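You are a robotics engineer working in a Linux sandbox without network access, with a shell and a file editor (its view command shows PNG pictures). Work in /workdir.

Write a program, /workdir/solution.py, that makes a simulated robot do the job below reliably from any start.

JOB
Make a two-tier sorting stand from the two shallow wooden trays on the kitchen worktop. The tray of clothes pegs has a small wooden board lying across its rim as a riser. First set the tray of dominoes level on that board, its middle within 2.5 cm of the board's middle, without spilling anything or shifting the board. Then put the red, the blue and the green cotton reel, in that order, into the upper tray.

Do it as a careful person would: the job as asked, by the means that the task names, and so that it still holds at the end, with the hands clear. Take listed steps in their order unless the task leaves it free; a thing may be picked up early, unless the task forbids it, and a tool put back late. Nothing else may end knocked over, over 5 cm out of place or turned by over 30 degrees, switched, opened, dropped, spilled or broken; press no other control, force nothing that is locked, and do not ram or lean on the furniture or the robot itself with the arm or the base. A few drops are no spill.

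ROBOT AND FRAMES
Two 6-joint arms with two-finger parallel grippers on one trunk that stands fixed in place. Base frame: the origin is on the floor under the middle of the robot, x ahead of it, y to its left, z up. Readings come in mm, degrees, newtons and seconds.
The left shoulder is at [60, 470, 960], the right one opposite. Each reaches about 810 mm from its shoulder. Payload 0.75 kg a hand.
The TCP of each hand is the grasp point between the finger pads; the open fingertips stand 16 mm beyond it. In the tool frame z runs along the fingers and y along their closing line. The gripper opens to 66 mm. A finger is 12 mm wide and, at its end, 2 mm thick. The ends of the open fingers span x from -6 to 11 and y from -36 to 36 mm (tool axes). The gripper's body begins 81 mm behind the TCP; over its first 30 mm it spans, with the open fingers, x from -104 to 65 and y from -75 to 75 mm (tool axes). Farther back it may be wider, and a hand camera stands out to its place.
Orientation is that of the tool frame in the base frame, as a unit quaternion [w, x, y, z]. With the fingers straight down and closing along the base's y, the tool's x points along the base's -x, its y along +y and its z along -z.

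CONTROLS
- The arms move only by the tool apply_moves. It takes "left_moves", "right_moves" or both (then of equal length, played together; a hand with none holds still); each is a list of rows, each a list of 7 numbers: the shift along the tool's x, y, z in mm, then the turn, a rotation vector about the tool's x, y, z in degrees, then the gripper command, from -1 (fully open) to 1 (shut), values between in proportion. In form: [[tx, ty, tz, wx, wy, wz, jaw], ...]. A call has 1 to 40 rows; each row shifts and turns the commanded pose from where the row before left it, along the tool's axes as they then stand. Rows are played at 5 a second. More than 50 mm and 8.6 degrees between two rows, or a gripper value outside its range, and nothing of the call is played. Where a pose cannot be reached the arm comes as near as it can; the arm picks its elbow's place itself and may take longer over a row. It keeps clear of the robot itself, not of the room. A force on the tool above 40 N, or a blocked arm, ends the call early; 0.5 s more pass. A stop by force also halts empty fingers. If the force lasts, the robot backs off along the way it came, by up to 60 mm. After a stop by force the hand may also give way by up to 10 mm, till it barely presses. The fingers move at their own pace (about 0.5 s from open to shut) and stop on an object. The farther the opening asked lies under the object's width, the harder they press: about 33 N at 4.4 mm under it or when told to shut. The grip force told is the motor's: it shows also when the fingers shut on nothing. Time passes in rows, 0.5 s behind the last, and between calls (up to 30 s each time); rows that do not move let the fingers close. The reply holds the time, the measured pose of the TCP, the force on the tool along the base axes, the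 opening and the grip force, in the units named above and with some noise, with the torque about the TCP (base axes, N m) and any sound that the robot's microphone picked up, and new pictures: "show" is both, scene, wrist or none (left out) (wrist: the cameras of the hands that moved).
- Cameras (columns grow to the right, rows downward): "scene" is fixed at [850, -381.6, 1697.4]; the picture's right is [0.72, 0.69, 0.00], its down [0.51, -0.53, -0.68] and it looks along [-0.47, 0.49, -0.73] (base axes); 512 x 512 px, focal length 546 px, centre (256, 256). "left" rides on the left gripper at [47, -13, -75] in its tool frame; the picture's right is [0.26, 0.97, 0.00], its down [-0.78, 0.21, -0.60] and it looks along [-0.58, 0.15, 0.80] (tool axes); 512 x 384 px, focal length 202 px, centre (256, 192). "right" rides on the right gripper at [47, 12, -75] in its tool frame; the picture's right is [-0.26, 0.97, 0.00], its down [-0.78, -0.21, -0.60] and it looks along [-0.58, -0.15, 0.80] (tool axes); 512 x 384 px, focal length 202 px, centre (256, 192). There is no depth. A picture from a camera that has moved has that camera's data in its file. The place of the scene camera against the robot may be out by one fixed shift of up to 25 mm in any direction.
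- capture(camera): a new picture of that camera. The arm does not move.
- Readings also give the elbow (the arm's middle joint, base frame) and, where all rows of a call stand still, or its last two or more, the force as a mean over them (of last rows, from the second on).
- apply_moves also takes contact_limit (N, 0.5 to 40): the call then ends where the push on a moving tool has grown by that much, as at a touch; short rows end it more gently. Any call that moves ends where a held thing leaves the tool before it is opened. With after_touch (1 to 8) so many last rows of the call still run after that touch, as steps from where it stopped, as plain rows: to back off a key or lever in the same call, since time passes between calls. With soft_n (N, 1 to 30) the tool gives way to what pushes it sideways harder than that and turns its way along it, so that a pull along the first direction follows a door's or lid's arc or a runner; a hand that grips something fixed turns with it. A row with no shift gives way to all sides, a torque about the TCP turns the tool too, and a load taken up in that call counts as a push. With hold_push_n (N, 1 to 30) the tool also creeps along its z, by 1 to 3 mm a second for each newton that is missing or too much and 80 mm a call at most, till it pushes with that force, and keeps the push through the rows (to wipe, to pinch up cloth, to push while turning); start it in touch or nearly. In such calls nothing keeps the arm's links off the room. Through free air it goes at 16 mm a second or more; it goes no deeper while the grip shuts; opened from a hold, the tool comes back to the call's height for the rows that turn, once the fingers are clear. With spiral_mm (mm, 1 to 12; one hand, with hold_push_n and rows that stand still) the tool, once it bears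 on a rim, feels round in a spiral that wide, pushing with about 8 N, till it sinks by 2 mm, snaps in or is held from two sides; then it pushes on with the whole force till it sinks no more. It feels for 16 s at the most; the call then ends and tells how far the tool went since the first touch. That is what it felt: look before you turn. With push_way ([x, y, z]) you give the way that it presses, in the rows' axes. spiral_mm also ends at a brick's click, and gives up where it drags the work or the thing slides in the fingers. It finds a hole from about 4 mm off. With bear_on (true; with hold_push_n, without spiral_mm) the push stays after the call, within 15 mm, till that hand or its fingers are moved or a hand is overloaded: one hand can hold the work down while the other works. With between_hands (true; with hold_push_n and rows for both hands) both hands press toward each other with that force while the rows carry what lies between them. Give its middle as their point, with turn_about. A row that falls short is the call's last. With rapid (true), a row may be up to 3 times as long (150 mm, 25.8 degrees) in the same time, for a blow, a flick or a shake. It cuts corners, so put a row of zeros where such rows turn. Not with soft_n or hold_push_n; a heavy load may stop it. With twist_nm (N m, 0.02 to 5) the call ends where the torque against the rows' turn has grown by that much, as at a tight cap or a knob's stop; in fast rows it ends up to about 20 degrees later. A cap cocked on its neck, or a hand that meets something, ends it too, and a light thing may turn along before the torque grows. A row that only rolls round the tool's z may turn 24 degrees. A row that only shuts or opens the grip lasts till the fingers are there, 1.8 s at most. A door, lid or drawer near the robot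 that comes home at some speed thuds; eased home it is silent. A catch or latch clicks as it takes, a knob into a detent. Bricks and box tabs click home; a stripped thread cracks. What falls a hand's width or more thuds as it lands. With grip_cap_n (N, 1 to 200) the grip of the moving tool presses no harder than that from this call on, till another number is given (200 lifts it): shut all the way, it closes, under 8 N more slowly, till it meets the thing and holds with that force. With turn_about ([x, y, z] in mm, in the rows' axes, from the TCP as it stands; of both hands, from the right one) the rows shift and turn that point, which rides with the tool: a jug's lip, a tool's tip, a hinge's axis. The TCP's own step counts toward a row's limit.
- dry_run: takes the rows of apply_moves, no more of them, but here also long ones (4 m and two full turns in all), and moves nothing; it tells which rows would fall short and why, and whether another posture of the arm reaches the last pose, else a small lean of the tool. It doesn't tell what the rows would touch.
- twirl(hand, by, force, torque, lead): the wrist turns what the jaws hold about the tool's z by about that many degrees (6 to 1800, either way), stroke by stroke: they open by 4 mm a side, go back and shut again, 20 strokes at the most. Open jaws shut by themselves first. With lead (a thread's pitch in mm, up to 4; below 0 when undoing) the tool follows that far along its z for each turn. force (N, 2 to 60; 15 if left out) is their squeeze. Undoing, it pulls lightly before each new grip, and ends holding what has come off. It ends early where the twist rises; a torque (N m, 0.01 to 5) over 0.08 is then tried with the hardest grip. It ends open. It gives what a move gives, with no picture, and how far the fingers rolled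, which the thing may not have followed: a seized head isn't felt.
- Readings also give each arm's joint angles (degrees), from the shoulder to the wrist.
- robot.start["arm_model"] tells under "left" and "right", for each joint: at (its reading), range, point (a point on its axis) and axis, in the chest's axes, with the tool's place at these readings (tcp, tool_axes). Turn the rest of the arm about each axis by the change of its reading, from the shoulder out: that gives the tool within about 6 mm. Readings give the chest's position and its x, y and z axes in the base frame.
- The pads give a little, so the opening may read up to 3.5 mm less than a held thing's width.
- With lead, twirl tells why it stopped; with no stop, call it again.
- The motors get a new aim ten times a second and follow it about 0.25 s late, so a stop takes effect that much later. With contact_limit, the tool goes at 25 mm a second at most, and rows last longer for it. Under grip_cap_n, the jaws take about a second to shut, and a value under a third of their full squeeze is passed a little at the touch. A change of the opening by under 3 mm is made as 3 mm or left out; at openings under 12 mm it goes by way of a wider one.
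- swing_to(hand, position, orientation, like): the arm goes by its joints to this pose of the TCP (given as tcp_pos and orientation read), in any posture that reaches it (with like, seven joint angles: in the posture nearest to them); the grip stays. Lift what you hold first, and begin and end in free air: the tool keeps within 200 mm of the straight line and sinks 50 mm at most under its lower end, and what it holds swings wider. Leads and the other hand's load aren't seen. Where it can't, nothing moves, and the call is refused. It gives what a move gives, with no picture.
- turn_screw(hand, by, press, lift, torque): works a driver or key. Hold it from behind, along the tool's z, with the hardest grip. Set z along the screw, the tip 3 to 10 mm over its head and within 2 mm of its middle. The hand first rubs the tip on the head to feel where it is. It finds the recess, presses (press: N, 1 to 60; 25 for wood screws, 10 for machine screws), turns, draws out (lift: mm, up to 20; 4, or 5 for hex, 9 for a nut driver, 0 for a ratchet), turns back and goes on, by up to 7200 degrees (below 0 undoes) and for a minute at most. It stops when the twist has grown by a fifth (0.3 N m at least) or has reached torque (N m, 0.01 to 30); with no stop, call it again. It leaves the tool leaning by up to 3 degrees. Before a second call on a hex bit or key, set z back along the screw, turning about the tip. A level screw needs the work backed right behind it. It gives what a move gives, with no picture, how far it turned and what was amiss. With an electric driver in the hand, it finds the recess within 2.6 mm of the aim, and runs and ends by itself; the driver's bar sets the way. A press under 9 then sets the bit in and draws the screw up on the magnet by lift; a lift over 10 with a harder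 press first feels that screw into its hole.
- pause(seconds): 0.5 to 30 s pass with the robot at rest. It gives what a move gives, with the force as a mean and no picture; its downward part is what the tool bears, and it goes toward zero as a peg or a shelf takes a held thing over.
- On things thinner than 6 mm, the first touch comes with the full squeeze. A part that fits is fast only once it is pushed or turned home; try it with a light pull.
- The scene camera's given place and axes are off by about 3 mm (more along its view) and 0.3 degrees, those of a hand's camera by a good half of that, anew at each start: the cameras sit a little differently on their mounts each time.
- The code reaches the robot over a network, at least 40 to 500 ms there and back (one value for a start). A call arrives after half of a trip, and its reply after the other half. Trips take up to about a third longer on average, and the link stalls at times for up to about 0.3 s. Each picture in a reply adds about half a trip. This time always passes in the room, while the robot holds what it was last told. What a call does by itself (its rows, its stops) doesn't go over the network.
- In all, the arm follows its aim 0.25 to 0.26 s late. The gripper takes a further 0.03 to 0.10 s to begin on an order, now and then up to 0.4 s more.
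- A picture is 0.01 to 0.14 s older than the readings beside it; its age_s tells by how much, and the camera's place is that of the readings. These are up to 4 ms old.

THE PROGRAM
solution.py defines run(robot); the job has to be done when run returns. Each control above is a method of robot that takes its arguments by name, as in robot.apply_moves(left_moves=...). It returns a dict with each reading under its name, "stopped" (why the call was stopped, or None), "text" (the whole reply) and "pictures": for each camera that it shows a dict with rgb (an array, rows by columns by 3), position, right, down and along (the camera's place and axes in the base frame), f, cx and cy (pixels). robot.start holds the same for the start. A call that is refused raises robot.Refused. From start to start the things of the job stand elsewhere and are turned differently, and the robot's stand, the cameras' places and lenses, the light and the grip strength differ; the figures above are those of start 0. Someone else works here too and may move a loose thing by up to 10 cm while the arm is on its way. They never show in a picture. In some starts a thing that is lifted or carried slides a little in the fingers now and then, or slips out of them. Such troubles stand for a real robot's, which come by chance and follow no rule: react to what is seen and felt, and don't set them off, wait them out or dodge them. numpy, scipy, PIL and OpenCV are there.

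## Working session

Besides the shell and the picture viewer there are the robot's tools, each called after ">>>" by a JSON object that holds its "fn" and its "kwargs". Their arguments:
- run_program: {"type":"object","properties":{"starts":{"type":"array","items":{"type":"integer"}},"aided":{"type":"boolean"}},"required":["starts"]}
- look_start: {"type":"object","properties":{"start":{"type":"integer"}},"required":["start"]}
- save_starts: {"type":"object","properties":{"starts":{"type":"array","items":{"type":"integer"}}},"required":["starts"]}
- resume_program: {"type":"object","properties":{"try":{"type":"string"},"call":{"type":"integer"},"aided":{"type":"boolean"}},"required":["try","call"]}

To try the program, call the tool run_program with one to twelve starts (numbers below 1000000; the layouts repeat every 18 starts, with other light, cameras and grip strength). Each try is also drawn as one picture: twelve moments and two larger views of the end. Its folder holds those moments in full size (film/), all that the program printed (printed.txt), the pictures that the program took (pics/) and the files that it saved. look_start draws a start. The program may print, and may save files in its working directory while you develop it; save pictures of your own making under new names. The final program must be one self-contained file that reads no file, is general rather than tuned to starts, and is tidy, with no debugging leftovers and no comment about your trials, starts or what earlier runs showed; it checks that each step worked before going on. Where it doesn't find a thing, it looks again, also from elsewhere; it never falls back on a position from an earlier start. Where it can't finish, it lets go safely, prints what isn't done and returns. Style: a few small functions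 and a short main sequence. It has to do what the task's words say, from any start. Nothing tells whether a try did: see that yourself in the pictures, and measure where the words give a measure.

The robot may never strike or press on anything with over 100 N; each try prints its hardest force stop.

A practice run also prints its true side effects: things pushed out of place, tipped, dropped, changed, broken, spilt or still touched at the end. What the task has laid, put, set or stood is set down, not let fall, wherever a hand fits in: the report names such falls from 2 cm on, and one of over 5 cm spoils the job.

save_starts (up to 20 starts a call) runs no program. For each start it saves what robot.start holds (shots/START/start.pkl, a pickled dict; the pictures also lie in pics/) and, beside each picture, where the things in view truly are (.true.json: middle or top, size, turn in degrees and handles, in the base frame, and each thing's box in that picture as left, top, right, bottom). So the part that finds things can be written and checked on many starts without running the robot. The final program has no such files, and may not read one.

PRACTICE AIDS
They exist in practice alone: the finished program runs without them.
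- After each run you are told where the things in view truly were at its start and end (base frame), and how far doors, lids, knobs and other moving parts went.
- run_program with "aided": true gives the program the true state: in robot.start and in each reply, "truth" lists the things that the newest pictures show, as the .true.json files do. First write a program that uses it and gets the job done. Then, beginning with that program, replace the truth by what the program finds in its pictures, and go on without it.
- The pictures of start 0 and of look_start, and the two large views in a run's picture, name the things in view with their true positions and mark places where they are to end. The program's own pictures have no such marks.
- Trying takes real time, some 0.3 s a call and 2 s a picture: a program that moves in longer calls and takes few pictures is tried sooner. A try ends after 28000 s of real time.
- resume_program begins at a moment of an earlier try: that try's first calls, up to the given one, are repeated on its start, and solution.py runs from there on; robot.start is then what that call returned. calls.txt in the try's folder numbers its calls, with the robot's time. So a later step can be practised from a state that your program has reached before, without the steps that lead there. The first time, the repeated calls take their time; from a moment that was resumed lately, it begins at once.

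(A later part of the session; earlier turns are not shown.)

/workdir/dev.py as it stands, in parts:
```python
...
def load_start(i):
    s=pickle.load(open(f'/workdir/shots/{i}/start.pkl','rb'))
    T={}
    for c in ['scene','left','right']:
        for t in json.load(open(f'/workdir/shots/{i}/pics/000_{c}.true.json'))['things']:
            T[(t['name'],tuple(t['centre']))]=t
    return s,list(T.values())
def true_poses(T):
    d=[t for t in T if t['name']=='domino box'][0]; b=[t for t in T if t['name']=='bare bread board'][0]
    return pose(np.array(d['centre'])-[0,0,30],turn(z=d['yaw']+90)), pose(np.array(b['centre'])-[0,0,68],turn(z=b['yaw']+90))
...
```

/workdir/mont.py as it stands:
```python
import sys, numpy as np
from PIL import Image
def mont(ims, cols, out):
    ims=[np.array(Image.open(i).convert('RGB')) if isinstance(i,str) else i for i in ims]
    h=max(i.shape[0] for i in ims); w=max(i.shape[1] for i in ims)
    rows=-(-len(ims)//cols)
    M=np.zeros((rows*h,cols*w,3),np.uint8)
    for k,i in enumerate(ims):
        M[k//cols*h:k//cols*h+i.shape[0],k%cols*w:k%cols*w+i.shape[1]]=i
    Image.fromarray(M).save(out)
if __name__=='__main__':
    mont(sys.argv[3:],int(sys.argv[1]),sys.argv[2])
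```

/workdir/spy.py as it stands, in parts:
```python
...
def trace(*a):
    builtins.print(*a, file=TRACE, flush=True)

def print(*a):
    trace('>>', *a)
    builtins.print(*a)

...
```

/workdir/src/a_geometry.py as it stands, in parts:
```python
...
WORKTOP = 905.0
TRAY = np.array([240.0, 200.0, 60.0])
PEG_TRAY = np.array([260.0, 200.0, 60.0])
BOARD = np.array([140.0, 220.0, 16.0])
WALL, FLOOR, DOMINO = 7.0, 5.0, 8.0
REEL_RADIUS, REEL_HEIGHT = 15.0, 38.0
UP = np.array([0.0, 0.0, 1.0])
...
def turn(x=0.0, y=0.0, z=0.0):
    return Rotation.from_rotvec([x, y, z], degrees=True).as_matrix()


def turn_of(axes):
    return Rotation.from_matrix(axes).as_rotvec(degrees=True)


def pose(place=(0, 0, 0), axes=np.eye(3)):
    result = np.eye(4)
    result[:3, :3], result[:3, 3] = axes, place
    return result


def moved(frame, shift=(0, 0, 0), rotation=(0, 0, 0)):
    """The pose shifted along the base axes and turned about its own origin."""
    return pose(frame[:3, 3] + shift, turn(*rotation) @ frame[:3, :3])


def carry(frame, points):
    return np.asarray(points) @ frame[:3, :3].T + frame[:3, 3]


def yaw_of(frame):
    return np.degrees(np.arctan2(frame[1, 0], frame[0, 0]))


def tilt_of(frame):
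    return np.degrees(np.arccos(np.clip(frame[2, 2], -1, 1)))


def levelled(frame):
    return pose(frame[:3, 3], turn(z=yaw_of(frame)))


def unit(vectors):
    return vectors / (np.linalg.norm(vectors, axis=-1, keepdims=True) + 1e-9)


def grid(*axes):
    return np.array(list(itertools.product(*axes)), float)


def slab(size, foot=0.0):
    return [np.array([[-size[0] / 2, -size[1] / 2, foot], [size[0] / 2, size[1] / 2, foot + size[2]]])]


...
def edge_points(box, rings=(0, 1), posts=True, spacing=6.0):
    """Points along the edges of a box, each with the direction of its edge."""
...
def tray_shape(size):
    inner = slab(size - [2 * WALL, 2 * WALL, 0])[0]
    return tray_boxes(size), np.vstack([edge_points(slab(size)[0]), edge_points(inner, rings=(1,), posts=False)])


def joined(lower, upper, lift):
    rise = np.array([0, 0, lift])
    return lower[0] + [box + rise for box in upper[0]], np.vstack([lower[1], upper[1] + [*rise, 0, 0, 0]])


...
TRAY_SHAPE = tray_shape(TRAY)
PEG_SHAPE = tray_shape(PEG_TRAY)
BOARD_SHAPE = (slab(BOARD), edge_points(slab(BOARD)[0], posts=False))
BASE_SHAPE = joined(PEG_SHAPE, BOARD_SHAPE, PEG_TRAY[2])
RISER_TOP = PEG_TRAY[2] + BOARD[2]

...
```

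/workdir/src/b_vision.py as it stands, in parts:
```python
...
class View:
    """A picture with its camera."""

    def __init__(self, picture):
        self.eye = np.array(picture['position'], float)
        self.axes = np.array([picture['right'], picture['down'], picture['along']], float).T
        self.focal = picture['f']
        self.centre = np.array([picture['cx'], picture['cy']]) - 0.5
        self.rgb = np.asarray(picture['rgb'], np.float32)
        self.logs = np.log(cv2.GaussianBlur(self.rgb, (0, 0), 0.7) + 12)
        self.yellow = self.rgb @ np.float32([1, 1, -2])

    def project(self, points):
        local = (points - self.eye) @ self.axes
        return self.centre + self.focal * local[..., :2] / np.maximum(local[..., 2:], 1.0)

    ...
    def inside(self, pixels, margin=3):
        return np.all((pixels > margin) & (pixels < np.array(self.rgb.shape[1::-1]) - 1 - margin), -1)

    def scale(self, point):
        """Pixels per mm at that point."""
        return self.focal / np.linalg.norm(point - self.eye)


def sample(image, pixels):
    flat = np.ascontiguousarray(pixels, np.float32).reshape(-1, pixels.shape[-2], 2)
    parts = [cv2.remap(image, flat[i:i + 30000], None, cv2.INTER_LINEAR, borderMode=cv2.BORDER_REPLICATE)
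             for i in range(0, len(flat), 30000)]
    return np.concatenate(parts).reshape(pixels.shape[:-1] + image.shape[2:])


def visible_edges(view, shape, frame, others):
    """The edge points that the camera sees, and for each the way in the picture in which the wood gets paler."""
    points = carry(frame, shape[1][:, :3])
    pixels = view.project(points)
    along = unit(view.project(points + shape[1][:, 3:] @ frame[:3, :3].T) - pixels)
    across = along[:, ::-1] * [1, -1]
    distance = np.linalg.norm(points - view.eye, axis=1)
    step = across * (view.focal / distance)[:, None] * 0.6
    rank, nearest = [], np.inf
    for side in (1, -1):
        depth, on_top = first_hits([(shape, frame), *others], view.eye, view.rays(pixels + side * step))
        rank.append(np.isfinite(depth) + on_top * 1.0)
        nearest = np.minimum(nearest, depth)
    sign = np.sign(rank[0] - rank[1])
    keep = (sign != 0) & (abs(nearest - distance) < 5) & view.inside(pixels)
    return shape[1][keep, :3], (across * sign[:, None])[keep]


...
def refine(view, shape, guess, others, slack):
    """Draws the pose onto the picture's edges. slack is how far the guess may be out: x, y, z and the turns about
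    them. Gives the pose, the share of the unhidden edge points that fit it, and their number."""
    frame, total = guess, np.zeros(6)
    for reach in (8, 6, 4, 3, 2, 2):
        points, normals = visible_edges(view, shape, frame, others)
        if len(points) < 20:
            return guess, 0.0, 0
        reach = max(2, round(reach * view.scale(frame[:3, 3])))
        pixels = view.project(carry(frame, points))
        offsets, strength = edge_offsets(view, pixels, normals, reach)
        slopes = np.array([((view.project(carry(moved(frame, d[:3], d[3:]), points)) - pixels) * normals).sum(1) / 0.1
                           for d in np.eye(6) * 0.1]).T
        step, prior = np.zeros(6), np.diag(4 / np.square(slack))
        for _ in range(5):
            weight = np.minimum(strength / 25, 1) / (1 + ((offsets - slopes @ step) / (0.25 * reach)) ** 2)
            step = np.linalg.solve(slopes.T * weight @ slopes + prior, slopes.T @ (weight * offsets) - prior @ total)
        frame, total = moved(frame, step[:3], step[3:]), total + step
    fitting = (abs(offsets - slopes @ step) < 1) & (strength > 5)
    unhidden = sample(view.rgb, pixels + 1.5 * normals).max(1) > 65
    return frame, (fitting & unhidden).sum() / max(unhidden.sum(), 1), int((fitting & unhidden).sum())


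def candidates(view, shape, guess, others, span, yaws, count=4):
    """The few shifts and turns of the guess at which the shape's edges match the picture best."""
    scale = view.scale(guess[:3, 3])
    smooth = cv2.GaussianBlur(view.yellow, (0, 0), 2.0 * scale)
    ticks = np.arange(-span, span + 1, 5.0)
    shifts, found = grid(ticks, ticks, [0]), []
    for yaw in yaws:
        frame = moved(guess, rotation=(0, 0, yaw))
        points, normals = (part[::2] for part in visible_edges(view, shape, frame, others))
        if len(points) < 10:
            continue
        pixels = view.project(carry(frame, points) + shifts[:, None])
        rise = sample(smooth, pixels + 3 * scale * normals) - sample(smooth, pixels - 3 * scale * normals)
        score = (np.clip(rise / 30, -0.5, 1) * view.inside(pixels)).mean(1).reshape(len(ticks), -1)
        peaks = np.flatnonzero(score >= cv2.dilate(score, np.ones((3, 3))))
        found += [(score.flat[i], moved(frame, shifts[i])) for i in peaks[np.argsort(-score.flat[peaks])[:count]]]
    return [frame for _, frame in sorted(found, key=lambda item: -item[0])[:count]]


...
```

View /workdir/dbg/a.png

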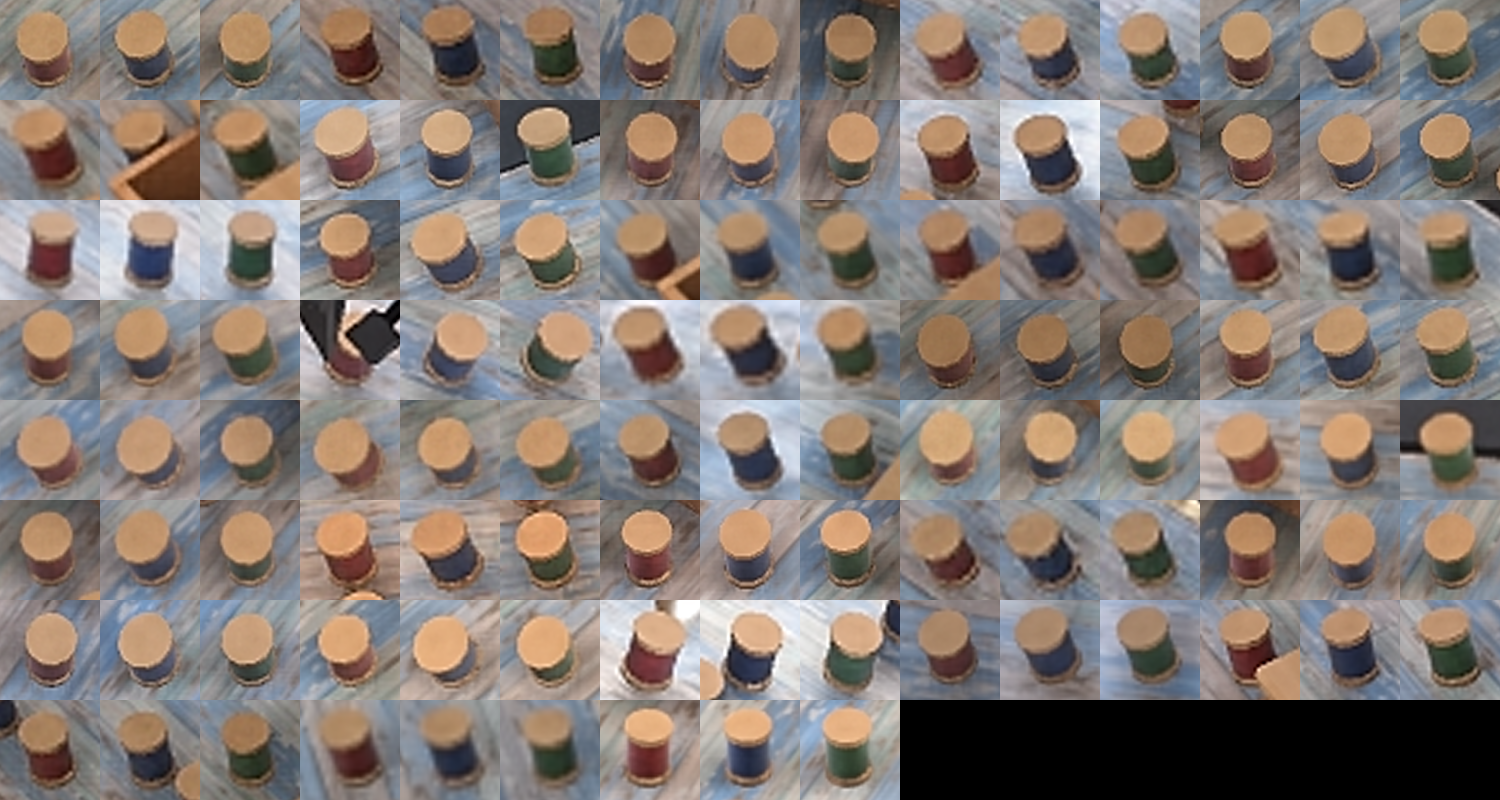

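```bash
cd /workdir; python3 - <<'EOF'
import re
p='src/a_geometry.py'; s=open(p).read()
s=s.replace('''def joined(lower, upper, lift):
    rise = np.array([0, 0, lift])
    return lower[0] + [box + rise for box in upper[0]], np.vstack([lower[1], upper[1] + [*rise, 0, 0, 0]])
''','''def base_shape():
    """The peg tray with the board on it. The board's edges are rounded off."""
    boxes, edges = tray_shape(PEG_TRAY)
    board = slab(BOARD - BEVEL, PEG_TRAY[2])
    return boxes + board, np.vstack([edges, edge_points(board[0], rings=(1,), posts=False)])
''')
s=s.replace('''PEG_SHAPE = tray_shape(PEG_TRAY)
BOARD_SHAPE = (slab(BOARD), edge_points(slab(BOARD)[0], posts=False))
BASE_SHAPE = joined(PEG_SHAPE, BOARD_SHAPE, PEG_TRAY[2])
''','''BASE_SHAPE = base_shape()
''')
s=s.replace("WALL, FLOOR","BEVEL = np.array([2.0, 2.0, 1.0])\nWALL, FLOOR",1)
open(p,'w').write(s)
p='src/b_vision.py'; s=open(p).read()
a=s.index('def candidates')
s=s[:a]+'''def candidates(view, shape, guess, others, span, yaws, step):
    """Scored shifts and turns of the guess at which the shape's edges match the picture, the best first."""
    blur = step * view.scale(guess[:3, 3])
    smooth = cv2.GaussianBlur(view.yellow, (0, 0), 0.4 * blur)
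    ticks = np.arange(-span, span + 1, step)
    shifts, found = grid(ticks, ticks, [0]), []
    for yaw in yaws:
        frame = moved(guess, rotation=(0, 0, yaw))
        points, normals = (part[::int(step / 2.5)] for part in visible_edges(view, shape, frame, others))
        if len(points) < 10:
            continue
        pixels = view.project(carry(frame, points) + shifts[:, None])
        rise = sample(smooth, pixels + 0.6 * blur * normals) - sample(smooth, pixels - 0.6 * blur * normals)
        score = (np.clip(rise / 30, -0.5, 1) * view.inside(pixels)).sum(1).reshape(len(ticks), -1) / (len(points) + 10)
        peaks = np.flatnonzero(score >= cv2.dilate(score, np.ones((3, 3))))
        found += [(score.flat[i], moved(frame, shifts[i])) for i in peaks[np.argsort(-score.flat[peaks])[:4]]]
    return sorted(found, key=lambda item: -item[0])


def best_fit(fits):
    return max(fits, key=lambda fit: fit[1] * fit[2], default=(None, 0.0, 0))


def locate(view, shape, guess, others=(), span=20, yaws=(0,), slack=(30, 30, 10, 0.3, 0.3, 10)):
    """The best fit of the shape near the guess."""
    starts = candidates(view, shape, guess, others, span, yaws, 5.0)[:4]
    return best_fit([refine(view, shape, start, others, slack) for _, start in starts])


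def search(view, shape, others=(), foot=WORKTOP):
    """The best fit of the shape anywhere on the worktop within the arms' reach."""
    found = []
    for x, y in grid([350, 550], range(-200, 601, 200)):
        found += candidates(view, shape, pose([x, y, foot]), others, 100, range(-80, 91, 10), 10.0)
    found.sort(key=lambda item: -item[0])
    return best_fit([locate(view, shape, start, others, 15, (-4, 0, 4)) for _, start in found[:5]])

'''
s=s.replace("np.diag(4 / np.square(slack))","np.diag(16 / np.square(slack))")
open(p,'w').write(s)
EOF
cat > t1.py <<'EOF'
from dev import *
import os
for i in sorted(map(int,os.listdir('shots'))):
    s,T=load_start(i); v=View(s['pictures']['scene']); D,B=true_poses(T)
    t0=time.time()
    b,qb,nb=search(v,BASE_SHAPE)
    d,qd,nd=search(v,TRAY_SHAPE,[(BASE_SHAPE,b)])
    print(i,v.eye.astype(int),'base',(b-B)[:3,3].round().astype(int),'%.1f %.2f'%(yaw_of(b),qb),nb,'tray %.1f %.2f'%(yaw_of(d),qd),nd,'diff',(d-D-b+B)[:3,3],'%.1fs'%(time.time()-t0))
EOF
python3 t1.py
```

```text
0 [ 850 -381 1697] base [-6 18  5] -0.2 0.87 329 tray 89.8 0.63 124 diff [   7.1 -210.2   -3.6] 2.7s
1 [ 715  501 1689] base [-21  14   4] -0.2 0.90 309 tray -0.2 0.95 335 diff [1.5 0.4 0.5] 2.4s
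2 [ 467 -552 1691] base [11 -7  7] -0.2 0.93 260 tray -0.2 0.90 281 diff [-0.2  2.8 -0.4] 2.7s
3 [ 734  328 1774] base [ 9 15  2] 0.0 0.91 346 tray 0.1 0.96 301 diff [-0.3  0.6  1.4] 2.5s
4 [ 821 -385 1706] base [-2 -9  1] -0.2 0.90 339 tray 89.8 0.67 235 diff [21.6 19.6  0.8] 2.6s
5 [ 658  510 1732] base [14  3  1] -0.0 0.81 279 tray 0.0 0.94 288 diff [-0.   1.7  1.6] 2.5s
6 [ 873 -299 1580] base [-12 -17  10] -0.2 0.90 337 tray -0.2 0.93 305 diff [-0.6  2.5 -2.1] 2.5s
7 [ 532 -493 1684] base [ 1 12  7] 0.1 0.88 303 tray 90.3 0.51 147 diff [ 20.1 219.8  -6.6] 2.6s
8 [ 913  328 1707] base [-14  15   2] 0.2 0.88 333 tray 0.2 0.96 302 diff [-1.   0.4  1.6] 2.5s
9 [ 798 -339 1669] base [15  2  8] 0.1 0.90 342 tray 0.2 0.93 302 diff [-0.7  1.3 -0.9] 2.6s
10 [ -630 -1200  1941] base [10 19 -1] 0.4 0.94 205 tray 0.0 0.73 257 diff [-2.8 -2.1  3.1] 2.8s
11 [ 967 -199 1769] base [-13 -12   9] 0.2 0.86 293 tray 0.1 0.94 332 diff [-0.3  1.6 -0.2] 2.7s
12 [ 686  443 1792] base [12  9  7] 0.2 0.90 317 tray 0.1 0.95 334 diff [0.  0.9 1.5] 2.4s
13 [ 657  467 1768] base [-14   7   0] 0.1 0.90 341 tray 0.0 0.96 296 diff [0.1 0.3 0.1] 2.5s
14 [ 752  553 1632] base [ -8 -10   1] -0.0 0.86 327 tray -0.0 0.92 324 diff [0.4 1.6 1.7] 2.3s
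15 [ 833 -340 1669] base [ -8 -18   4] -0.2 0.90 339 tray -0.2 0.92 288 diff [ 0.6  0.8 -1.7] 2.3s
16 [-134 -205 1797] base [  1 -21   3] 0.0 0.94 308 tray 0.1 0.89 280 diff [ 0.6  1.6 -2.2] 2.6s
17 [ 895  393 1843] base [-25  -7   7] -0.1 0.88 333 tray -0.0 0.96 297 diff [ 1.9  1.2 -0.1] 2.8s
18 [ 879 -302 1706] base [26  3  7] -0.0 0.92 350 tray -0.1 0.96 295 diff [ 0.1  2.3 -0.4] 2.7s
19 [ 878 -357 1657] base [ 8 15  7] -0.2 0.90 337 tray -0.2 0.94 298 diff [ 0.2  1.8 -1.6] 2.4s
20 [ 711 -302 1769] base [-13  -8   3] 0.2 0.90 343 tray 0.2 0.93 329 diff [-0.9  0.7 -0.1] 2.6s
21 [ 751 -182 1793] base [ -9 -13   5] 0.3 0.88 293 tray 0.3 0.97 341 diff [-2.   1.4 -1.7] 2.6s
22 [ 796  305 1802] base [-22  -7   2] 0.0 0.89 340 tray -0.0 0.94 295 diff [0.8 0.7 2.3] 2.5s
23 [ 632 -481 1726] base [-7 15 -1] -0.1 0.89 339 tray 90.1 0.64 225 diff [20.5 21.5 -1.6] 2.7s
24 [ 887   51 1673] base [ -1 -16   6] 0.1 0.83 279 tray 0.1 0.90 288 diff [-0.1  0.5  1.2] 2.3s
25 [ 663 -401 1686] base [ -8 -13   4] -0.1 0.88 334 tray -0.2 0.93 262 diff [0.7 0.1 0.1] 2.5s
26 [ 957   17 1706] base [ 8 21  5] -0.1 0.87 290 tray -0.0 0.93 328 diff [0.2 1.6 1. ] 2.6s
27 [ 714 -505 1586] base [-13  13   5] -0.3 0.90 339 tray -0.2 0.89 278 diff [ 1.   0.6 -0.1] 2.6s
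28 [ 657  390 1886] base [-1 10  9] 0.2 0.90 338 tray 0.3 0.99 312 diff [-1.9  1.  -0.8] 2.5s
29 [ 653 -566 1701] base [-17 -24  11] 0.2 0.86 299 tray 0.2 0.95 271 diff [-0.5  2.9 -2.5] 2.6s
30 [ 623 -500 1724] base [ -8 -21   9] 0.0 0.87 323 tray 90.4 0.63 217 diff [ 20.2 222.6 -10. ] 2.5s
31 [ 712 -327 1788] base [-22  -8   3] -0.0 0.90 343 tray 0.0 0.95 335 diff [-0.3  1.2 -0.8] 2.5s
32 [-277 -472 1710] base [ 8 19  7] -0.2 0.99 367 tray 90.1 0.67 235 diff [-14.7  28.8  -7.6] 2.7s
33 [ 902  100 1713] base [ -9 -16   5] -0.2 0.86 289 tray -0.2 0.88 272 diff [ 0.7  0.2 -0.7] 2.3s
34 [ 668  587 1708] base [16  7  7] -0.1 0.85 324 tray -0.1 0.93 328 diff [ 0.3  0.  -0.3] 2.4s
35 [ 838  600 2092] base [ 11 -22   4] 0.1 0.90 335 tray 0.2 0.97 337 diff [0.  1.  0.9] 2.6s
46 [ 432  619 1820] base [ 6 14  3] -0.2 0.95 298 tray -0.1 0.99 320 diff [0.7 2.  1.7] 2.6s
52 [ 750 -968 1678] base [ 4 17  5] -0.3 0.87 330 tray -0.0 0.82 215 diff [ 0.7  1.7 -1.8] 2.8s
```

```bash
cd /workdir; python3 - <<'EOF'
p='src/b_vision.py'; s=open(p).read()
a=s.index('def search')
s=s[:a]+'''def search(view, shape, others=()):
    """The best fit of the shape anywhere on the worktop within the arms' reach."""
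    found = []
    for x, y in grid([350, 550], range(-200, 601, 200)):
        found += candidates(view, shape, pose([x, y, WORKTOP]), (), 100, range(-80, 91, 10), 10.0)
    starts = []
    for _, start in sorted(found, key=lambda item: -item[0]):
        if (len(starts) < 6 and all(distance(start, other) > 180 for _, other in others)
                and all(distance(start, other) > 25 or abs(yaw_of(start) - yaw_of(other)) > 15 for other in starts)):
            starts.append(start)
    return best_fit([locate(view, shape, start, others, 25, (-10, -5, 0, 5, 10)) for start in starts])

'''
s=s.replace("fit[1] * fit[2]","fit[1] ** 2 * fit[2]")
s=s.replace("    distance = np.linalg.norm(points - view.eye, axis=1)\n    step = across * (view.focal / distance)","    far = np.linalg.norm(points - view.eye, axis=1)\n    step = across * (view.focal / far)").replace("abs(nearest - distance)","abs(nearest - far)")
open(p,'w').write(s)
p='src/a_geometry.py'; s=open(p).read()
s=s.replace('''def yaw_of''','''def distance(one, other):
    """The level distance between two poses."""
    return np.linalg.norm(one[:2, 3] - other[:2, 3])


def yaw_of''')
open(p,'w').write(s)
EOF
python3 t1.py | awk '{print $1, $(NF-0), $0}' | sed -E 's/^([0-9]+ [0-9.s]+).*tray/\1/' | column -c 200
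```

```text
bash: column: command not found
```

```bash
cd /workdir; sed -i 's/^    print(i,v.eye.*/    e=(d-D-b+B)[:3,3]; print(i,"%.2f %.2f"%(qb,qd),end=" | ") if abs(e).max()<4 and abs(yaw_of(d))<1 and abs(b-B).max()<30 else print("\\nBAD",i,e,yaw_of(d),qd,nd)/' t1.py; time python3 t1.py
```

```text
0 0.87 0.95 | 1 0.90 0.95 | 2 0.93 0.90 | 3 0.91 0.96 | 4 0.90 0.90 | 5 0.81 0.94 | 6 0.90 0.93 | 7 0.88 0.83 | 8 0.88 0.96 | 9 0.90 0.93 | 10 0.94 0.73 | 11 0.87 0.94 | 12 0.90 0.95 | 13 0.89 0.96 | 14 0.86 0.92 | 15 0.90 0.91 | 16 0.94 0.89 | 17 0.88 0.96 | 18 0.92 0.96 | 19 0.89 0.94 | 20 0.90 0.93 | 21 0.88 0.97 | 22 0.89 0.94 | 23 0.89 0.83 | 24 0.84 0.90 | 25 0.88 0.93 | 26 0.87 0.93 | 27 0.90 0.89 | 28 0.90 0.99 | 29 0.86 0.94 | 30 0.87 0.94 | 31 0.90 0.95 | 32 0.99 0.92 | 33 0.86 0.88 | 34 0.85 0.93 | 35 0.90 0.97 | 46 0.95 0.99 | 52 0.87 0.82 | 
real	1m48.471s
user	1m47.138s
sys	0m0.275s
```

```bash
cd /workdir; cat > src/c_reels.py <<'EOF'

# ---------------------------------------------------------------- reels in pictures

HUES = {'red': 3.0, 'blue': -108.0, 'green': 124.0}
WOOD_HUE = 50.0


def hue_map(view, hue, spread=0.8):
    """How surely each pixel has that hue, an angle in the plane of log(red / green) and log(green / blue)."""
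    chroma = view.logs[..., :2] - view.logs[..., 1:]
    pale = (view.logs.mean(2) > 4.5) & (np.linalg.norm(chroma, axis=2) < 0.22)
    if pale.sum() > 1000:
        chroma = chroma - np.median(chroma[pale], 0) * 0.7
    local = chroma @ turn(z=hue)[:2, :2].astype(np.float32)
    return np.clip((local[..., 0] - abs(local[..., 1]) / spread - 0.03) / 0.08, 0, 1) * (view.rgb.max(2) > 30)


def circle(radius, count):
    angles = np.arange(count) * 2 * np.pi / count
    return radius * np.stack([np.cos(angles), np.sin(angles), 0 * angles], 1)


def standing_scores(view, colour, feet):
    """How well a standing reel of that colour at each of these places matches: a wooden disc over darker thread."""
    def look(image, offsets):
        return sample(image, view.project(feet[:, None] + offsets))

    top = REEL_HEIGHT * UP
    toward = unit((view.eye - feet) * [1, 1, 0])
    body = np.stack([13 * toward @ turn(z=side) + height * UP for side, height in grid([-35, 0, 35], [8, 15, 22])], 1)
    disc = np.vstack([circle(9, 6), [0, 0, 0]]) + top
    light = view.logs.mean(2)
    darker = np.clip((look(light, disc).mean(1, keepdims=True) - look(light, body)) / 0.3, 0, 1)
    thread = (look(hue_map(view, HUES[colour]), body) * darker).mean(1)
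    rise = look(view.yellow, circle(12, 12) + top) - look(view.yellow, circle(19, 12) + top)
    wood = look(hue_map(view, WOOD_HUE, 0.6), disc).mean(1)
    return thread * wood * np.clip(rise / 40, 0, 1).mean(1) * view.inside(view.project(feet + top))


def spot_reel(view, colour, around, span):
    """The likeliest place of the reel within span of a point at the height of its foot, and the match."""
    ticks = np.arange(-span, span + 1, 3.0)
    feet = around + grid(ticks, ticks, [0])
    scores = standing_scores(view, colour, feet)
    near = np.linalg.norm(feet - feet[scores.argmax()], axis=1) < 10
    return np.average(feet[near], 0, scores[near] ** 4 + 1e-12), scores.max()

EOF
cat > t5.py <<'EOF'
from dev import *
import os
for i in sorted(map(int,os.listdir('shots'))):
    s,T=load_start(i); D,B=true_poses(T)
    R=[np.array(t['centre'])-[0,0,19] for t in T if t['name']=='cotton reel']
    out=[]
    for cam in ('scene','right'):
        v=View(s['pictures'][cam]); sh=np.zeros(3)
        if cam=='scene':
            d,q,n=locate(v,TRAY_SHAPE,D,[(BASE_SHAPE,B)],span=40); sh=(d-D)[:3,3]
        for c,r in zip(HUES,R):
            p,sc=spot_reel(v,c,np.array([450,-250,905+sh[2]]),260)
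            ticks=np.arange(-260,261,3.); feet=np.array([450,-250,905+sh[2]])+grid(ticks,ticks,[0])
            S=standing_scores(v,c,feet); second=S[np.linalg.norm(feet-r-sh,axis=1)>45].max()
            out.append('%2d %.2f/%.2f'%(min(99,np.linalg.norm(p-r-sh)),sc,second))
        out.append('|')
    print('%2d'%i,'  '.join(out))
EOF
time python3 t5.py
```

```text
 0  3 0.97/0.26   4 0.81/0.20   2 0.61/0.00  |  60 0.97/0.97  46 0.69/0.69  72 0.81/0.81  |
 1  2 0.98/0.19   3 0.85/0.31   4 0.88/0.00  |  17 1.00/0.17  29 0.64/0.10  24 0.19/0.03  |
 2  3 0.93/0.09   3 0.43/0.07   2 0.51/0.01  |   8 1.00/0.16   8 0.65/0.20   7 0.18/0.02  |
 3  1 0.98/0.20   1 0.76/0.08   1 0.86/0.00  |  21 1.00/0.16  19 0.56/0.21  14 0.08/0.01  |
 4  2 0.98/0.16   4 0.93/0.06   3 0.92/0.01  |  24 0.99/0.22  23 0.79/0.09  16 0.33/0.00  |
 5  1 0.99/0.16  99 0.09/0.09   3 0.73/0.00  |  99 0.21/0.21  20 0.66/0.03  13 0.12/0.00  |
 6  4 0.97/0.15   3 0.93/0.06   4 0.94/0.00  |  13 0.99/0.13  10 0.95/0.05   7 0.17/0.01  |
 7  0 0.99/0.15   1 0.50/0.11   1 0.24/0.00  |   3 0.99/0.11   6 0.43/0.02   2 0.83/0.00  |
 8  3 0.98/0.21   3 0.89/0.27   1 0.91/0.00  |  15 1.00/0.07  99 0.02/0.02  19 0.80/0.00  |
 9  1 0.99/0.23   1 0.63/0.11   1 0.82/0.00  |  29 1.00/0.21  37 0.60/0.11  26 0.68/0.00  |
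10  1 0.90/0.15   1 0.89/0.01   1 0.59/0.00  |  99 0.03/0.03  99 0.04/0.04   8 0.33/0.00  |
11  2 0.98/0.10   3 0.75/0.07   2 0.96/0.02  |   9 1.00/0.10  10 0.95/0.04   9 0.74/0.00  |
12  1 0.99/0.21   1 0.84/0.24   1 0.85/0.00  |   8 1.00/0.14   2 0.77/0.03   1 0.62/0.01  |
13  1 0.98/0.22   2 0.74/0.07   2 0.84/0.00  |  11 1.00/0.15  31 0.71/0.14  25 0.68/0.00  |
14  0 0.94/0.27   1 0.77/0.33   1 0.82/0.00  |  99 0.10/0.10  15 0.97/0.01  14 0.57/0.00  |
15  2 1.00/0.24   4 0.51/0.07   5 0.91/0.01  |  17 0.98/0.11  25 0.87/0.05  99 0.00/0.00  |
16  3 0.13/0.11   4 0.76/0.04   4 0.49/0.00  |  21 1.00/0.32  17 0.18/0.09  20 0.57/0.00  |
17  3 0.98/0.34   6 0.67/0.05   5 0.83/0.00  |  15 0.99/0.15  99 0.11/0.11  14 0.34/0.00  |
18  3 1.00/0.26   3 0.67/0.22   3 0.39/0.01  |  56 0.94/0.94  43 0.78/0.77  66 0.83/0.83  |
19  3 1.00/0.15   5 0.96/0.08   4 0.98/0.01  |  29 1.00/0.08  39 0.76/0.28  30 0.70/0.02  |
20  1 1.00/0.33  99 0.18/0.18   0 0.53/0.01  |  16 0.57/0.09  99 0.09/0.09  11 0.36/0.00  |
21  2 0.99/0.43   2 0.20/0.08   1 0.62/0.00  |  25 0.98/0.15  20 0.64/0.07  16 0.57/0.00  |
22  0 1.00/0.18   0 0.85/0.09   1 0.91/0.00  |  20 0.99/0.07  17 0.54/0.07  12 0.23/0.00  |
23  1 0.93/0.19   2 0.29/0.05   1 0.50/0.00  |  99 0.16/0.16  20 0.83/0.04  17 0.77/0.00  |
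24  1 0.98/0.23   1 0.51/0.03   1 0.86/0.00  |   9 0.98/0.17   9 0.91/0.00   4 0.08/0.00  |
25  1 0.99/0.26   2 0.64/0.14   1 0.41/0.00  |   3 1.00/0.23   4 0.13/0.08   3 0.62/0.00  |
26  2 1.00/0.21   2 0.69/0.02   2 0.60/0.00  |  14 0.95/0.12  99 0.01/0.01  18 0.62/0.00  |
27  2 1.00/0.23   3 0.82/0.07   2 0.90/0.01  |  27 1.00/0.08  35 0.80/0.08  24 0.48/0.00  |
28  3 1.00/0.13   6 0.85/0.07   5 0.91/0.00  |  99 0.03/0.03  99 0.03/0.03   6 0.21/0.00  |
29  1 1.00/0.20   2 0.54/0.11   1 0.50/0.00  |   8 0.88/0.13   9 0.78/0.11   8 0.68/0.00  |
30  0 0.98/0.15   1 0.58/0.13   1 0.39/0.00  |   8 1.00/0.13   1 0.42/0.03   1 0.68/0.00  |
31  1 0.98/0.34   1 0.19/0.07   2 0.32/0.00  |   5 1.00/0.12  22 0.76/0.18  16 0.78/0.05  |
32  4 0.99/0.06   4 0.91/0.08   3 0.42/0.01  |  99 0.10/0.10  14 0.81/0.03  13 0.44/0.00  |
33  2 1.00/0.14   4 0.90/0.13   4 0.86/0.00  |  17 0.97/0.16  25 0.70/0.08  99 0.00/0.00  |
34  2 0.85/0.18   2 0.94/0.33   2 0.86/0.00  |  22 1.00/0.12  16 0.32/0.32  21 0.65/0.00  |
35  2 0.99/0.20   2 0.89/0.03   2 0.90/0.00  |  13 0.95/0.16  13 0.56/0.28  11 0.12/0.01  |
46  2 0.98/0.07   3 0.79/0.02   2 0.72/0.00  |  99 0.04/0.04  99 0.02/0.02   3 0.31/0.00  |
52  2 0.99/0.22   3 0.97/0.01   2 0.89/0.00  |  19 1.00/0.13  14 0.41/0.29  20 0.74/0.01  |
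real	1m47.150s
user	1m37.305s
sys	0m12.016s
```

```bash
cd /workdir; cat > src/d_arm.py <<'EOF'

# ---------------------------------------------------------------- arms

DOWN = np.diag([-1.0, 1.0, -1.0])
WIDE = 66.0
SHOULDERS = {'left': np.array([60.0, 470.0, 960.0]), 'right': np.array([60.0, -470.0, 960.0])}
WRIST_BACK, WRIST_REACH = 200.0, 595.0
TRAVEL_HEIGHT = WORKTOP + RISER_TOP + TRAY[2] + 75


def leaning(heading, lean):
    """Tool axes with the fingers down, but leaning toward that heading, and closing across it."""
    return turn(z=heading) @ turn(y=-lean) @ DOWN


def drawn_back(frame, length):
    return frame @ pose([0, 0, -length])


class Arm:
    """One arm. Its moves are steered by its readings, and its readings are put right by what its camera sees."""

    def __init__(self, robot, side):
        self.robot, self.side = robot, side
        self.offset, self.skew = np.zeros(3), np.eye(3)
        self.width = WIDE
        self.note(robot.start)
        self.aim = self.read

    def note(self, reply):
        w, x, y, z = reply[self.side + '_orientation']
        self.read = pose(reply[self.side + '_tcp_pos'], Rotation.from_quat([x, y, z, w]).as_matrix())
        self.opening = reply[self.side + '_opening']
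        self.squeeze = reply[self.side + '_finger_force']
        self.joints = reply[self.side + '_joint angles']
        self.stopped = reply['stopped']

    @property
    def tool(self):
        return moved(self.read, self.offset) @ pose(axes=self.skew)

    def from_shoulder(self, point):
        return point - self.offset - SHOULDERS[self.side]

    def heading_to(self, point):
        way = self.from_shoulder(point)
        return np.degrees(np.arctan2(way[1], way[0]))

    def stretch(self, goal):
        return np.linalg.norm(self.from_shoulder(carry(goal, [0, 0, -WRIST_BACK]))) - WRIST_REACH

    def within_reach(self, goal):
        """The pose drawn toward the shoulder, at its height, till the arm can get there."""
        while self.stretch(goal) > 0:
            goal = moved(goal, -5 * unit(self.from_shoulder(carry(goal, [0, 0, -WRIST_BACK])) * [1, 1, 0]))
        return goal

    def view(self):
        reply = self.robot.capture(camera=self.side)
        self.note(reply)
        return View(reply['pictures'][self.side], self.tool @ np.linalg.inv(self.read))

    def align(self, shape, frame, others):
        """Finds the true pose of the hand from how its camera sees a thing of known pose."""
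        view, tcp = self.view(), self.tool[:3, 3]
        fits = []
        for tilt in ([0, 0], [3, 0], [-3, 0], [0, 3], [0, -3]):
            guess = pose(tcp, turn(*tilt)) @ moved(frame, -tcp)
            fits.append(locate(view, shape, guess, others, 35, (-6, -3, 0, 3, 6), (20, 20, 15, 3, 3, 5)))
            if fits[-1][1] > 0.9 and fits[-1][2] > 100:
                break
        seen, share, count = best_fit(fits)
        if share < 0.7 or count < 70:
            return False
        tool = frame @ np.linalg.inv(seen) @ self.tool
        self.offset, self.skew = tool[:3, 3] - self.read[:3, 3], self.read[:3, :3].T @ tool[:3, :3]
        trace('align', self.side, '%.2f' % share, count, len(fits), 'offset', self.offset, 'skew', turn_of(self.skew))
        return True

    def play(self, rows, **options):
        jaw = 1 - 2 * self.width / WIDE
        rows = [[*map(float, row), float(jaw)] for row in rows]
        self.note(self.robot.apply_moves(**{self.side + '_moves': rows}, **options))

    def fingers(self, width):
        self.width = width
        self.play(np.zeros((3, 6)))

    def glide(self, shift, rotation=(0, 0, 0), speed=150, **options):
        """Shifts and turns the commanded pose in base axes, easing in and out. False where it was stopped."""
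        count = int(np.clip(np.ceil(5 * max(np.linalg.norm(shift), 6 * np.linalg.norm(rotation)) / speed), 2, 39))
        shares = np.linspace(0, 1, count + 1)
        path = [moved(self.aim, np.multiply(shift, s), np.multiply(rotation, s)) for s in shares ** 2 * (3 - 2 * shares)]
        steps = [np.linalg.inv(a) @ b for a, b in zip(path, path[1:])]
        self.play([[*step[:3, 3], *turn_of(step[:3, :3])] for step in steps], **options)
        self.aim = pose(self.read[:3, 3], path[-1][:3, :3]) if self.stopped else path[-1]
        return not self.stopped

    def miss(self, goal):
        return goal[:3, 3] - self.tool[:3, 3], turn_of(goal[:3, :3] @ self.tool[:3, :3].T)

    def go(self, goal, within=8.0, **options):
        """Goes to the pose and makes up for what the soft joints leave of the way. False where it was stopped."""
        for _ in range(3):
            if not self.glide(*self.miss(goal), **options):
                return False
            if np.linalg.norm(self.miss(goal)[0]) < within:
                break
        return True

    def travel(self, goal, within=8.0):
        """Goes up, across above the stand, and down to the pose."""
        def raised(frame):
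            return self.within_reach(moved(frame, max(0, TRAVEL_HEIGHT + self.offset[2] - frame[2, 3]) * UP))

        for stage in (raised(self.tool), raised(goal)):
            if np.linalg.norm(self.miss(stage)[0]) > 15 and not self.go(stage, 15):
                return False
        return np.linalg.norm(self.miss(goal)[0]) < within or self.go(goal, within)

    def lookout(self, point, heading, leans=(0, 10, 20, 30, 40)):
        """A pose from which the hand's camera has a whole tray at that point in view above the fingers."""
        aside = 40 if self.side == 'left' else -40
        poses = [pose(point, leaning(heading, lean)) @ pose([85, aside, -215]) for lean in leans]
        return self.within_reach(next((frame for frame in poses if self.stretch(frame) < 0), poses[-1]))

    def park(self):
        goal = pose(SHOULDERS[self.side] + [220, 0, 210], DOWN)
        if self.tool[2, 3] < TRAVEL_HEIGHT - 15:
            self.go(self.within_reach(moved(self.tool, (TRAVEL_HEIGHT - self.tool[2, 3]) * UP)), 15)
        x, y, z, w = Rotation.from_matrix(goal[:3, :3]).as_quat()
        self.note(self.robot.swing_to(hand=self.side, position=goal[:3, 3].tolist(), orientation=[w, x, y, z],
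                                      like=self.joints))
        self.aim = self.read if self.stopped else goal

EOF
python3 - <<'EOF'
p='/workdir/src/b_vision.py'; s=open(p).read()
s=s.replace('''    def __init__(self, picture):
        self.eye = np.array(picture['position'], float)
        self.axes = np.array([picture['right'], picture['down'], picture['along']], float).T
''','''    def __init__(self, picture, correction=np.eye(4)):
        self.eye = carry(correction, picture['position'])
        self.axes = correction[:3, :3] @ np.array([picture['right'], picture['down'], picture['along']]).T
''')
open(p,'w').write(s)
EOF
cat > src/e_tray.py <<'EOF'

# ---------------------------------------------------------------- the scene

class Scene:
    """The arms, and where the things were last seen. All poses are as the scene camera places them."""

    def __init__(self, robot):
        self.robot = robot
        self.left, self.right = Arm(robot, 'left'), Arm(robot, 'right')
        self.base = self.tray = None
        self.reels = {}

    def view(self):
        return View(self.robot.capture(camera='scene')['pictures']['scene'])

    def survey(self):
        """Parks both arms and looks for the trays afresh."""
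        self.left.park()
        self.right.park()
        view = self.view()
        self.base = trusted(search(view, BASE_SHAPE))
        self.tray = None if self.base is None else trusted(search(view, TRAY_SHAPE, [(BASE_SHAPE, self.base)]))
        return self.tray is not None

    def follow(self):
        """Looks whether the standing trays are still where they were, and finds them again if not."""
        view = self.view()
        tray = trusted(refind(view, TRAY_SHAPE, self.tray, [(BASE_SHAPE, self.base)]))
        self.tray = self.tray if tray is None else tray
        self.follow_base(view)
        return tray is not None

    def follow_base(self, view):
        base = trusted(refind(view, BASE_SHAPE, self.base, [(TRAY_SHAPE, self.tray)]))
        self.base = self.base if base is None else base
        trace('follow base', None if base is None else base[:3, 3], 'tray', self.tray[:3, 3], turn_of(self.tray[:3, :3]))

    def seat(self):
        """Where the domino tray is to stand: in the middle of the board and square to it."""
        quarters = round((yaw_of(self.tray) - yaw_of(self.base)) / 90)
        return pose(self.base[:3, 3] + RISER_TOP * UP, turn(z=yaw_of(self.base) + 90 * quarters))

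    def is_up(self):
        return self.tray[2, 3] > self.base[2, 3] + RISER_TOP / 2


def trusted(fit):
    frame, share, count = fit
    trace('   fit %.2f %d' % (share, count))
    return frame if share > 0.6 and count > 60 else None


def refind(view, shape, last, others):
    """The best fit at the last known pose or, unless that is beyond doubt, anywhere around it."""
    slack = (40, 40, 1.5, 0.3, 0.3, 20)
    fit = refine(view, shape, last, others, slack)
    if fit[1] > 0.85 and fit[2] > 120:
        return fit
    return best_fit([fit, locate(view, shape, last, others, 120, range(-40, 41, 5), slack)])


# ---------------------------------------------------------------- the domino tray

GRIP_DEPTH = 22.0
DROOP_TORQUE = 230.0  # degrees that the pinched tray hangs down, times the squeeze in N


def wall_grip(tray, facing):
    """The pinch on the middle of the wall that faces that way: 90 for the left one, 180 for the near one."""
    quarters = round((facing - yaw_of(tray)) / 90)
    out = TRAY[quarters % 2] / 2 - WALL / 2
    return levelled(tray) @ pose(axes=turn(z=90 * quarters)) @ pose(
        [out, 8 if facing == 90 else 0, TRAY[2] - GRIP_DEPTH], leaning(-90 if facing == 90 else 90, 25))


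def holds_wall(arm):
    return 2 < arm.opening < 14


def take_tray(scene, facing):
    """Pinches a wall of the standing domino tray with the left hand."""
    arm = scene.left
    arm.width = 40
    arm.travel(arm.lookout(scene.tray[:3, 3] + 30 * UP, 0), 15)
    if not (scene.follow() and arm.align(TRAY_SHAPE, scene.tray, [(BASE_SHAPE, scene.base)])):
        return False
    for _ in range(3):
        grip = wall_grip(scene.tray, facing)
        arm.travel(drawn_back(grip, 70), 4)
        scene.follow()
        if distance(grip, wall_grip(scene.tray, facing)) < 6:
            break
    else:
        return False
    arm.go(grip, 2.5, speed=50, contact_limit=20)
    if np.linalg.norm(arm.miss(grip)[0]) < 8:
        arm.fingers(0)
        if holds_wall(arm):
            return True
    let_go(arm, 40)
    return False


def let_go(arm, width):
    arm.fingers(width)
    arm.go(arm.within_reach(drawn_back(arm.tool, 75)), 15, speed=80)


def side_step(scene):
    """The shift that leaves a finger's room, and little more, between the standing tray and the board."""
    corners = carry(np.linalg.inv(scene.base) @ scene.tray, grid(*slab(TRAY)[0].T))
    side = np.sign(corners[:, 1].mean())
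    gap = (side * corners[:, 1]).min() - BOARD[1] / 2
    return side * scene.base[:3, 1] * np.clip(27 - gap, -10, 60)


def draw_forward(scene):
    """Slides the tray forward by its near wall till it is abreast of the peg tray, away from the things at the back."""
    arm = scene.left
    if take_tray(scene, 180):
        start, aside = arm.tool, side_step(scene)
        shift = aside + [scene.base[0, 3] - scene.tray[0, 3], 0, 0]
        if arm.go(moved(start, aside), 6, speed=40):
            arm.go(moved(start, shift), 6, speed=60)
        scene.tray = moved(scene.tray, (arm.tool - start)[:3, 3] * [1, 1, 0])
        let_go(arm, 40)


def held_tray(scene, hold):
    """Sees how the carried tray hangs in the hand. Gives its pose against the tool, or None if it isn't seen there."""
    view = scene.view()
    seen = trusted(locate(view, TRAY_SHAPE, scene.left.tool @ hold, [(BASE_SHAPE, scene.base)], 20, (-4, 0, 4),
                          (15, 15, 6, 6, 6, 6)))
    if seen is None:
        return None
    scene.tray = seen
    scene.follow_base(view)
    return np.linalg.inv(scene.left.tool) @ seen


def carry_tray(scene):
    """Lifts the pinched tray, keeps it level and brings it just above the middle of the board."""
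    arm = scene.left
    hold = pose(axes=turn(x=-DROOP_TORQUE / max(arm.squeeze, 15))) @ np.linalg.inv(arm.tool) @ scene.tray

    def bring(goal, within, speed):
        return arm.go(goal @ np.linalg.inv(hold), within, speed=speed) and holds_wall(arm)

    start, stages = levelled(scene.tray), [lambda: moved(scene.seat(), 15 * UP)]
    if not scene.is_up():
        start = moved(start, side_step(scene))
        if not bring(moved(start, 10 * UP), 10, 30):
            return False
        stages = [lambda: moved(start, 35 * UP), lambda: moved(start, (RISER_TOP + 30) * UP),
                  lambda: moved(scene.seat(), 30 * UP)]
    for stage in stages:
        if not bring(stage(), 6, 60):
            return False
        seen = held_tray(scene, hold)
        hold = hold if seen is None else seen
    for _ in range(5):
        if not bring(moved(scene.seat(), 14 * UP), 3, 40):
            return False
        seen = held_tray(scene, hold)
        hold = hold if seen is None else seen
        scene.tray = arm.tool @ hold
        if distance(scene.tray, scene.seat()) < 5 and tilt_of(scene.tray) < 3:
            break
    return True


def set_tray_down(scene, height):
    """Lowers the held tray till its foot is at that height, turning the hand back as the tray stops hanging in it."""
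    arm = scene.left
    tool = arm.tool
    hanging = np.linalg.inv(scene.tray) @ tool
    tool = pose(tool[:3, 3], levelled(scene.tray)[:3, :3] @ hanging[:3, :3])
    tool = tool @ pose(axes=np.eye(3))
    along = unit(np.cross(tool[:3, 1], UP))
    goal = moved(tool, (height + hanging[2, 3] - tool[2, 3]) * UP, -along * np.degrees(np.arcsin(tool[2, 1])))
    arm.go(goal, 2.5, speed=25)
    scene.tray = pose([*scene.tray[:2, 3], height], turn(z=yaw_of(scene.tray)))
    let_go(arm, 30)


def stack_trays(scene):
    for _ in range(5):
        if not scene.is_up() and scene.tray[0, 3] > scene.base[0, 3] + 60:
            draw_forward(scene)
            continue
        if take_tray(scene, 90):
            if carry_tray(scene):
                set_tray_down(scene, scene.seat()[2, 3])
            else:
                let_go(scene.left, 40)
        scene.left.park()
        if not scene.follow():
            scene.survey()
        trace('placed', distance(scene.tray, scene.seat()))
        if scene.is_up() and distance(scene.tray, scene.seat()) < 15:
            return True
    return False

EOF
cat > src/f_place.py <<'EOF'

# ---------------------------------------------------------------- the reels

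REEL_GRIP = 29.0
REEL_OPENING = 48.0
REEL_SHAPE = (slab([28, 28, REEL_HEIGHT]), None)


def hand_points(width):
    """Points on the outside of the right hand, in tool axes: fingers, rail, front bracket and camera."""
    fingers = [[x, side * (width / 2 + y), z]
               for z, front, back, thick in ((16, -6, 11, 3), (0, -9, 13, 8), (-18, -13, 16, 14), (-36, -17, 20, 20),
                                             (-55, -22, 25, 26))
               for x in (front, back) for y in (0, thick) for side in (-1, 1)]
    return np.vstack([fingers, grid([-35, 0, 35], range(-75, 76, 15), [-81, -111]),
                      grid([-60, -85, -110], [-33, 0, 33], [-95, -130]), grid([40, 53], [0, 12, 25], [-70]),
                      grid([65], [0, 12, 25], [-80])])


def clearance(grip, bodies):
    """The least distance between the open hand and the bodies on its way in along its fingers."""
    hand = hand_points(REEL_OPENING)
    points = carry(grip, np.vstack([hand - [0, 0, back] for back in (0, 12, 25, 45, 70)]))
    least = np.inf
    for (boxes, _), frame in bodies:
        local = (points - frame[:3, 3]) @ frame[:3, :3]
        for box in boxes:
            outside = np.maximum(box[0] - local, local - box[1])
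            least = min(least, (np.linalg.norm(np.maximum(outside, 0), axis=1) + np.minimum(outside.max(1), 0)).min())
    return least


def best_grip(arm, points, lean, bodies):
    """The grip at one of these points that the arm reaches with most room round the hand, and that room."""
    options = []
    for point in points:
        ahead = arm.heading_to(point)
        for swerve in range(-30, 61, 10):
            grip = pose(point, leaning(ahead + swerve, lean))
            if max(arm.stretch(grip), arm.stretch(drawn_back(grip, 75))) < 0:
                room = min(clearance(grip, bodies), 14)
                options.append((room - 0.02 * abs(swerve) + 0.02 * np.linalg.norm(arm.from_shoulder(point)), room, grip))
    return max(options, key=lambda option: option[0], default=(0, -np.inf, None))[1:]


def obstacles(scene, colour):
    reels = [(REEL_SHAPE, frame) for name, frame in scene.reels.items() if name != colour]
    return [(BASE_SHAPE, scene.base), (TRAY_SHAPE, scene.tray), *reels]


def tray_spots(scene, colour, height):
    """Free places for the grip above the dominoes in the upper tray, over the board."""
    spots = carry(scene.tray, grid(range(-60, 41, 20), range(-50, 51, 20), [FLOOR + DOMINO + height]))
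    return [spot for spot in spots
            if all(distance(pose(spot), frame) > 45 for name, frame in scene.reels.items() if name != colour)]


def plan_grip(scene, colour):
    """The grip on the reel whose lean also serves for setting it into the tray."""
    bodies, plans = obstacles(scene, colour), []
    for lean in (25, 30, 20, 35):
        room, grip = best_grip(scene.right, [scene.reels[colour][:3, 3] + REEL_GRIP * UP], lean, bodies)
        there, put = best_grip(scene.right, tray_spots(scene, colour, REEL_GRIP), lean, bodies)
        plans.append((min(room, there), grip, room, there, put))
        if plans[-1][0] >= 12:
            break
    return max(plans, key=lambda plan: plan[0])

EOF
cat > t6.py <<'EOF'
from dev import *
import dev
dev.trace=print
class R:
    def __init__(s,st): s.start=st
for i in range(18):
    s,T=load_start(i); D,B=true_poses(T)
    sc=Scene(R(s)); sc.base=B; sc.tray=moved(B,[0,0,76])
    sc.reels={c:pose(np.array(t['centre'])-[0,0,19]) for c,t in zip(HUES,[t for t in T if t['name']=='cotton reel'])}
    out=[]; t0=time.time()
    for c in HUES:
        m,g,a,b,put=plan_grip(sc,c)
        hd=lambda g: '%d/%d'%(np.degrees(np.arctan2(g[1,2],g[0,2])),round(180-tilt_of(g)))
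        out.append('%s %.0f put %s %s %.0f'%(hd(g),a,(put-sc.tray)[:2,3].astype(int),hd(put),b))
        sc.reels[c]=pose(put[:3,3]-REEL_GRIP*UP)
    print(i,' | '.join(out),'%.1fs'%(time.time()-t0))
EOF
python3 t6.py
```

```text
Traceback (most recent call last):
  File "/workdir/t6.py", line 14, in <module>
    out.append('%s %.0f put %s %s %.0f'%(hd(g),a,(put-sc.tray)[:2,3].astype(int),hd(put),b))
                                                  ~~~^~~~~~~~
TypeError: unsupported operand type(s) for -: 'NoneType' and 'float'
```

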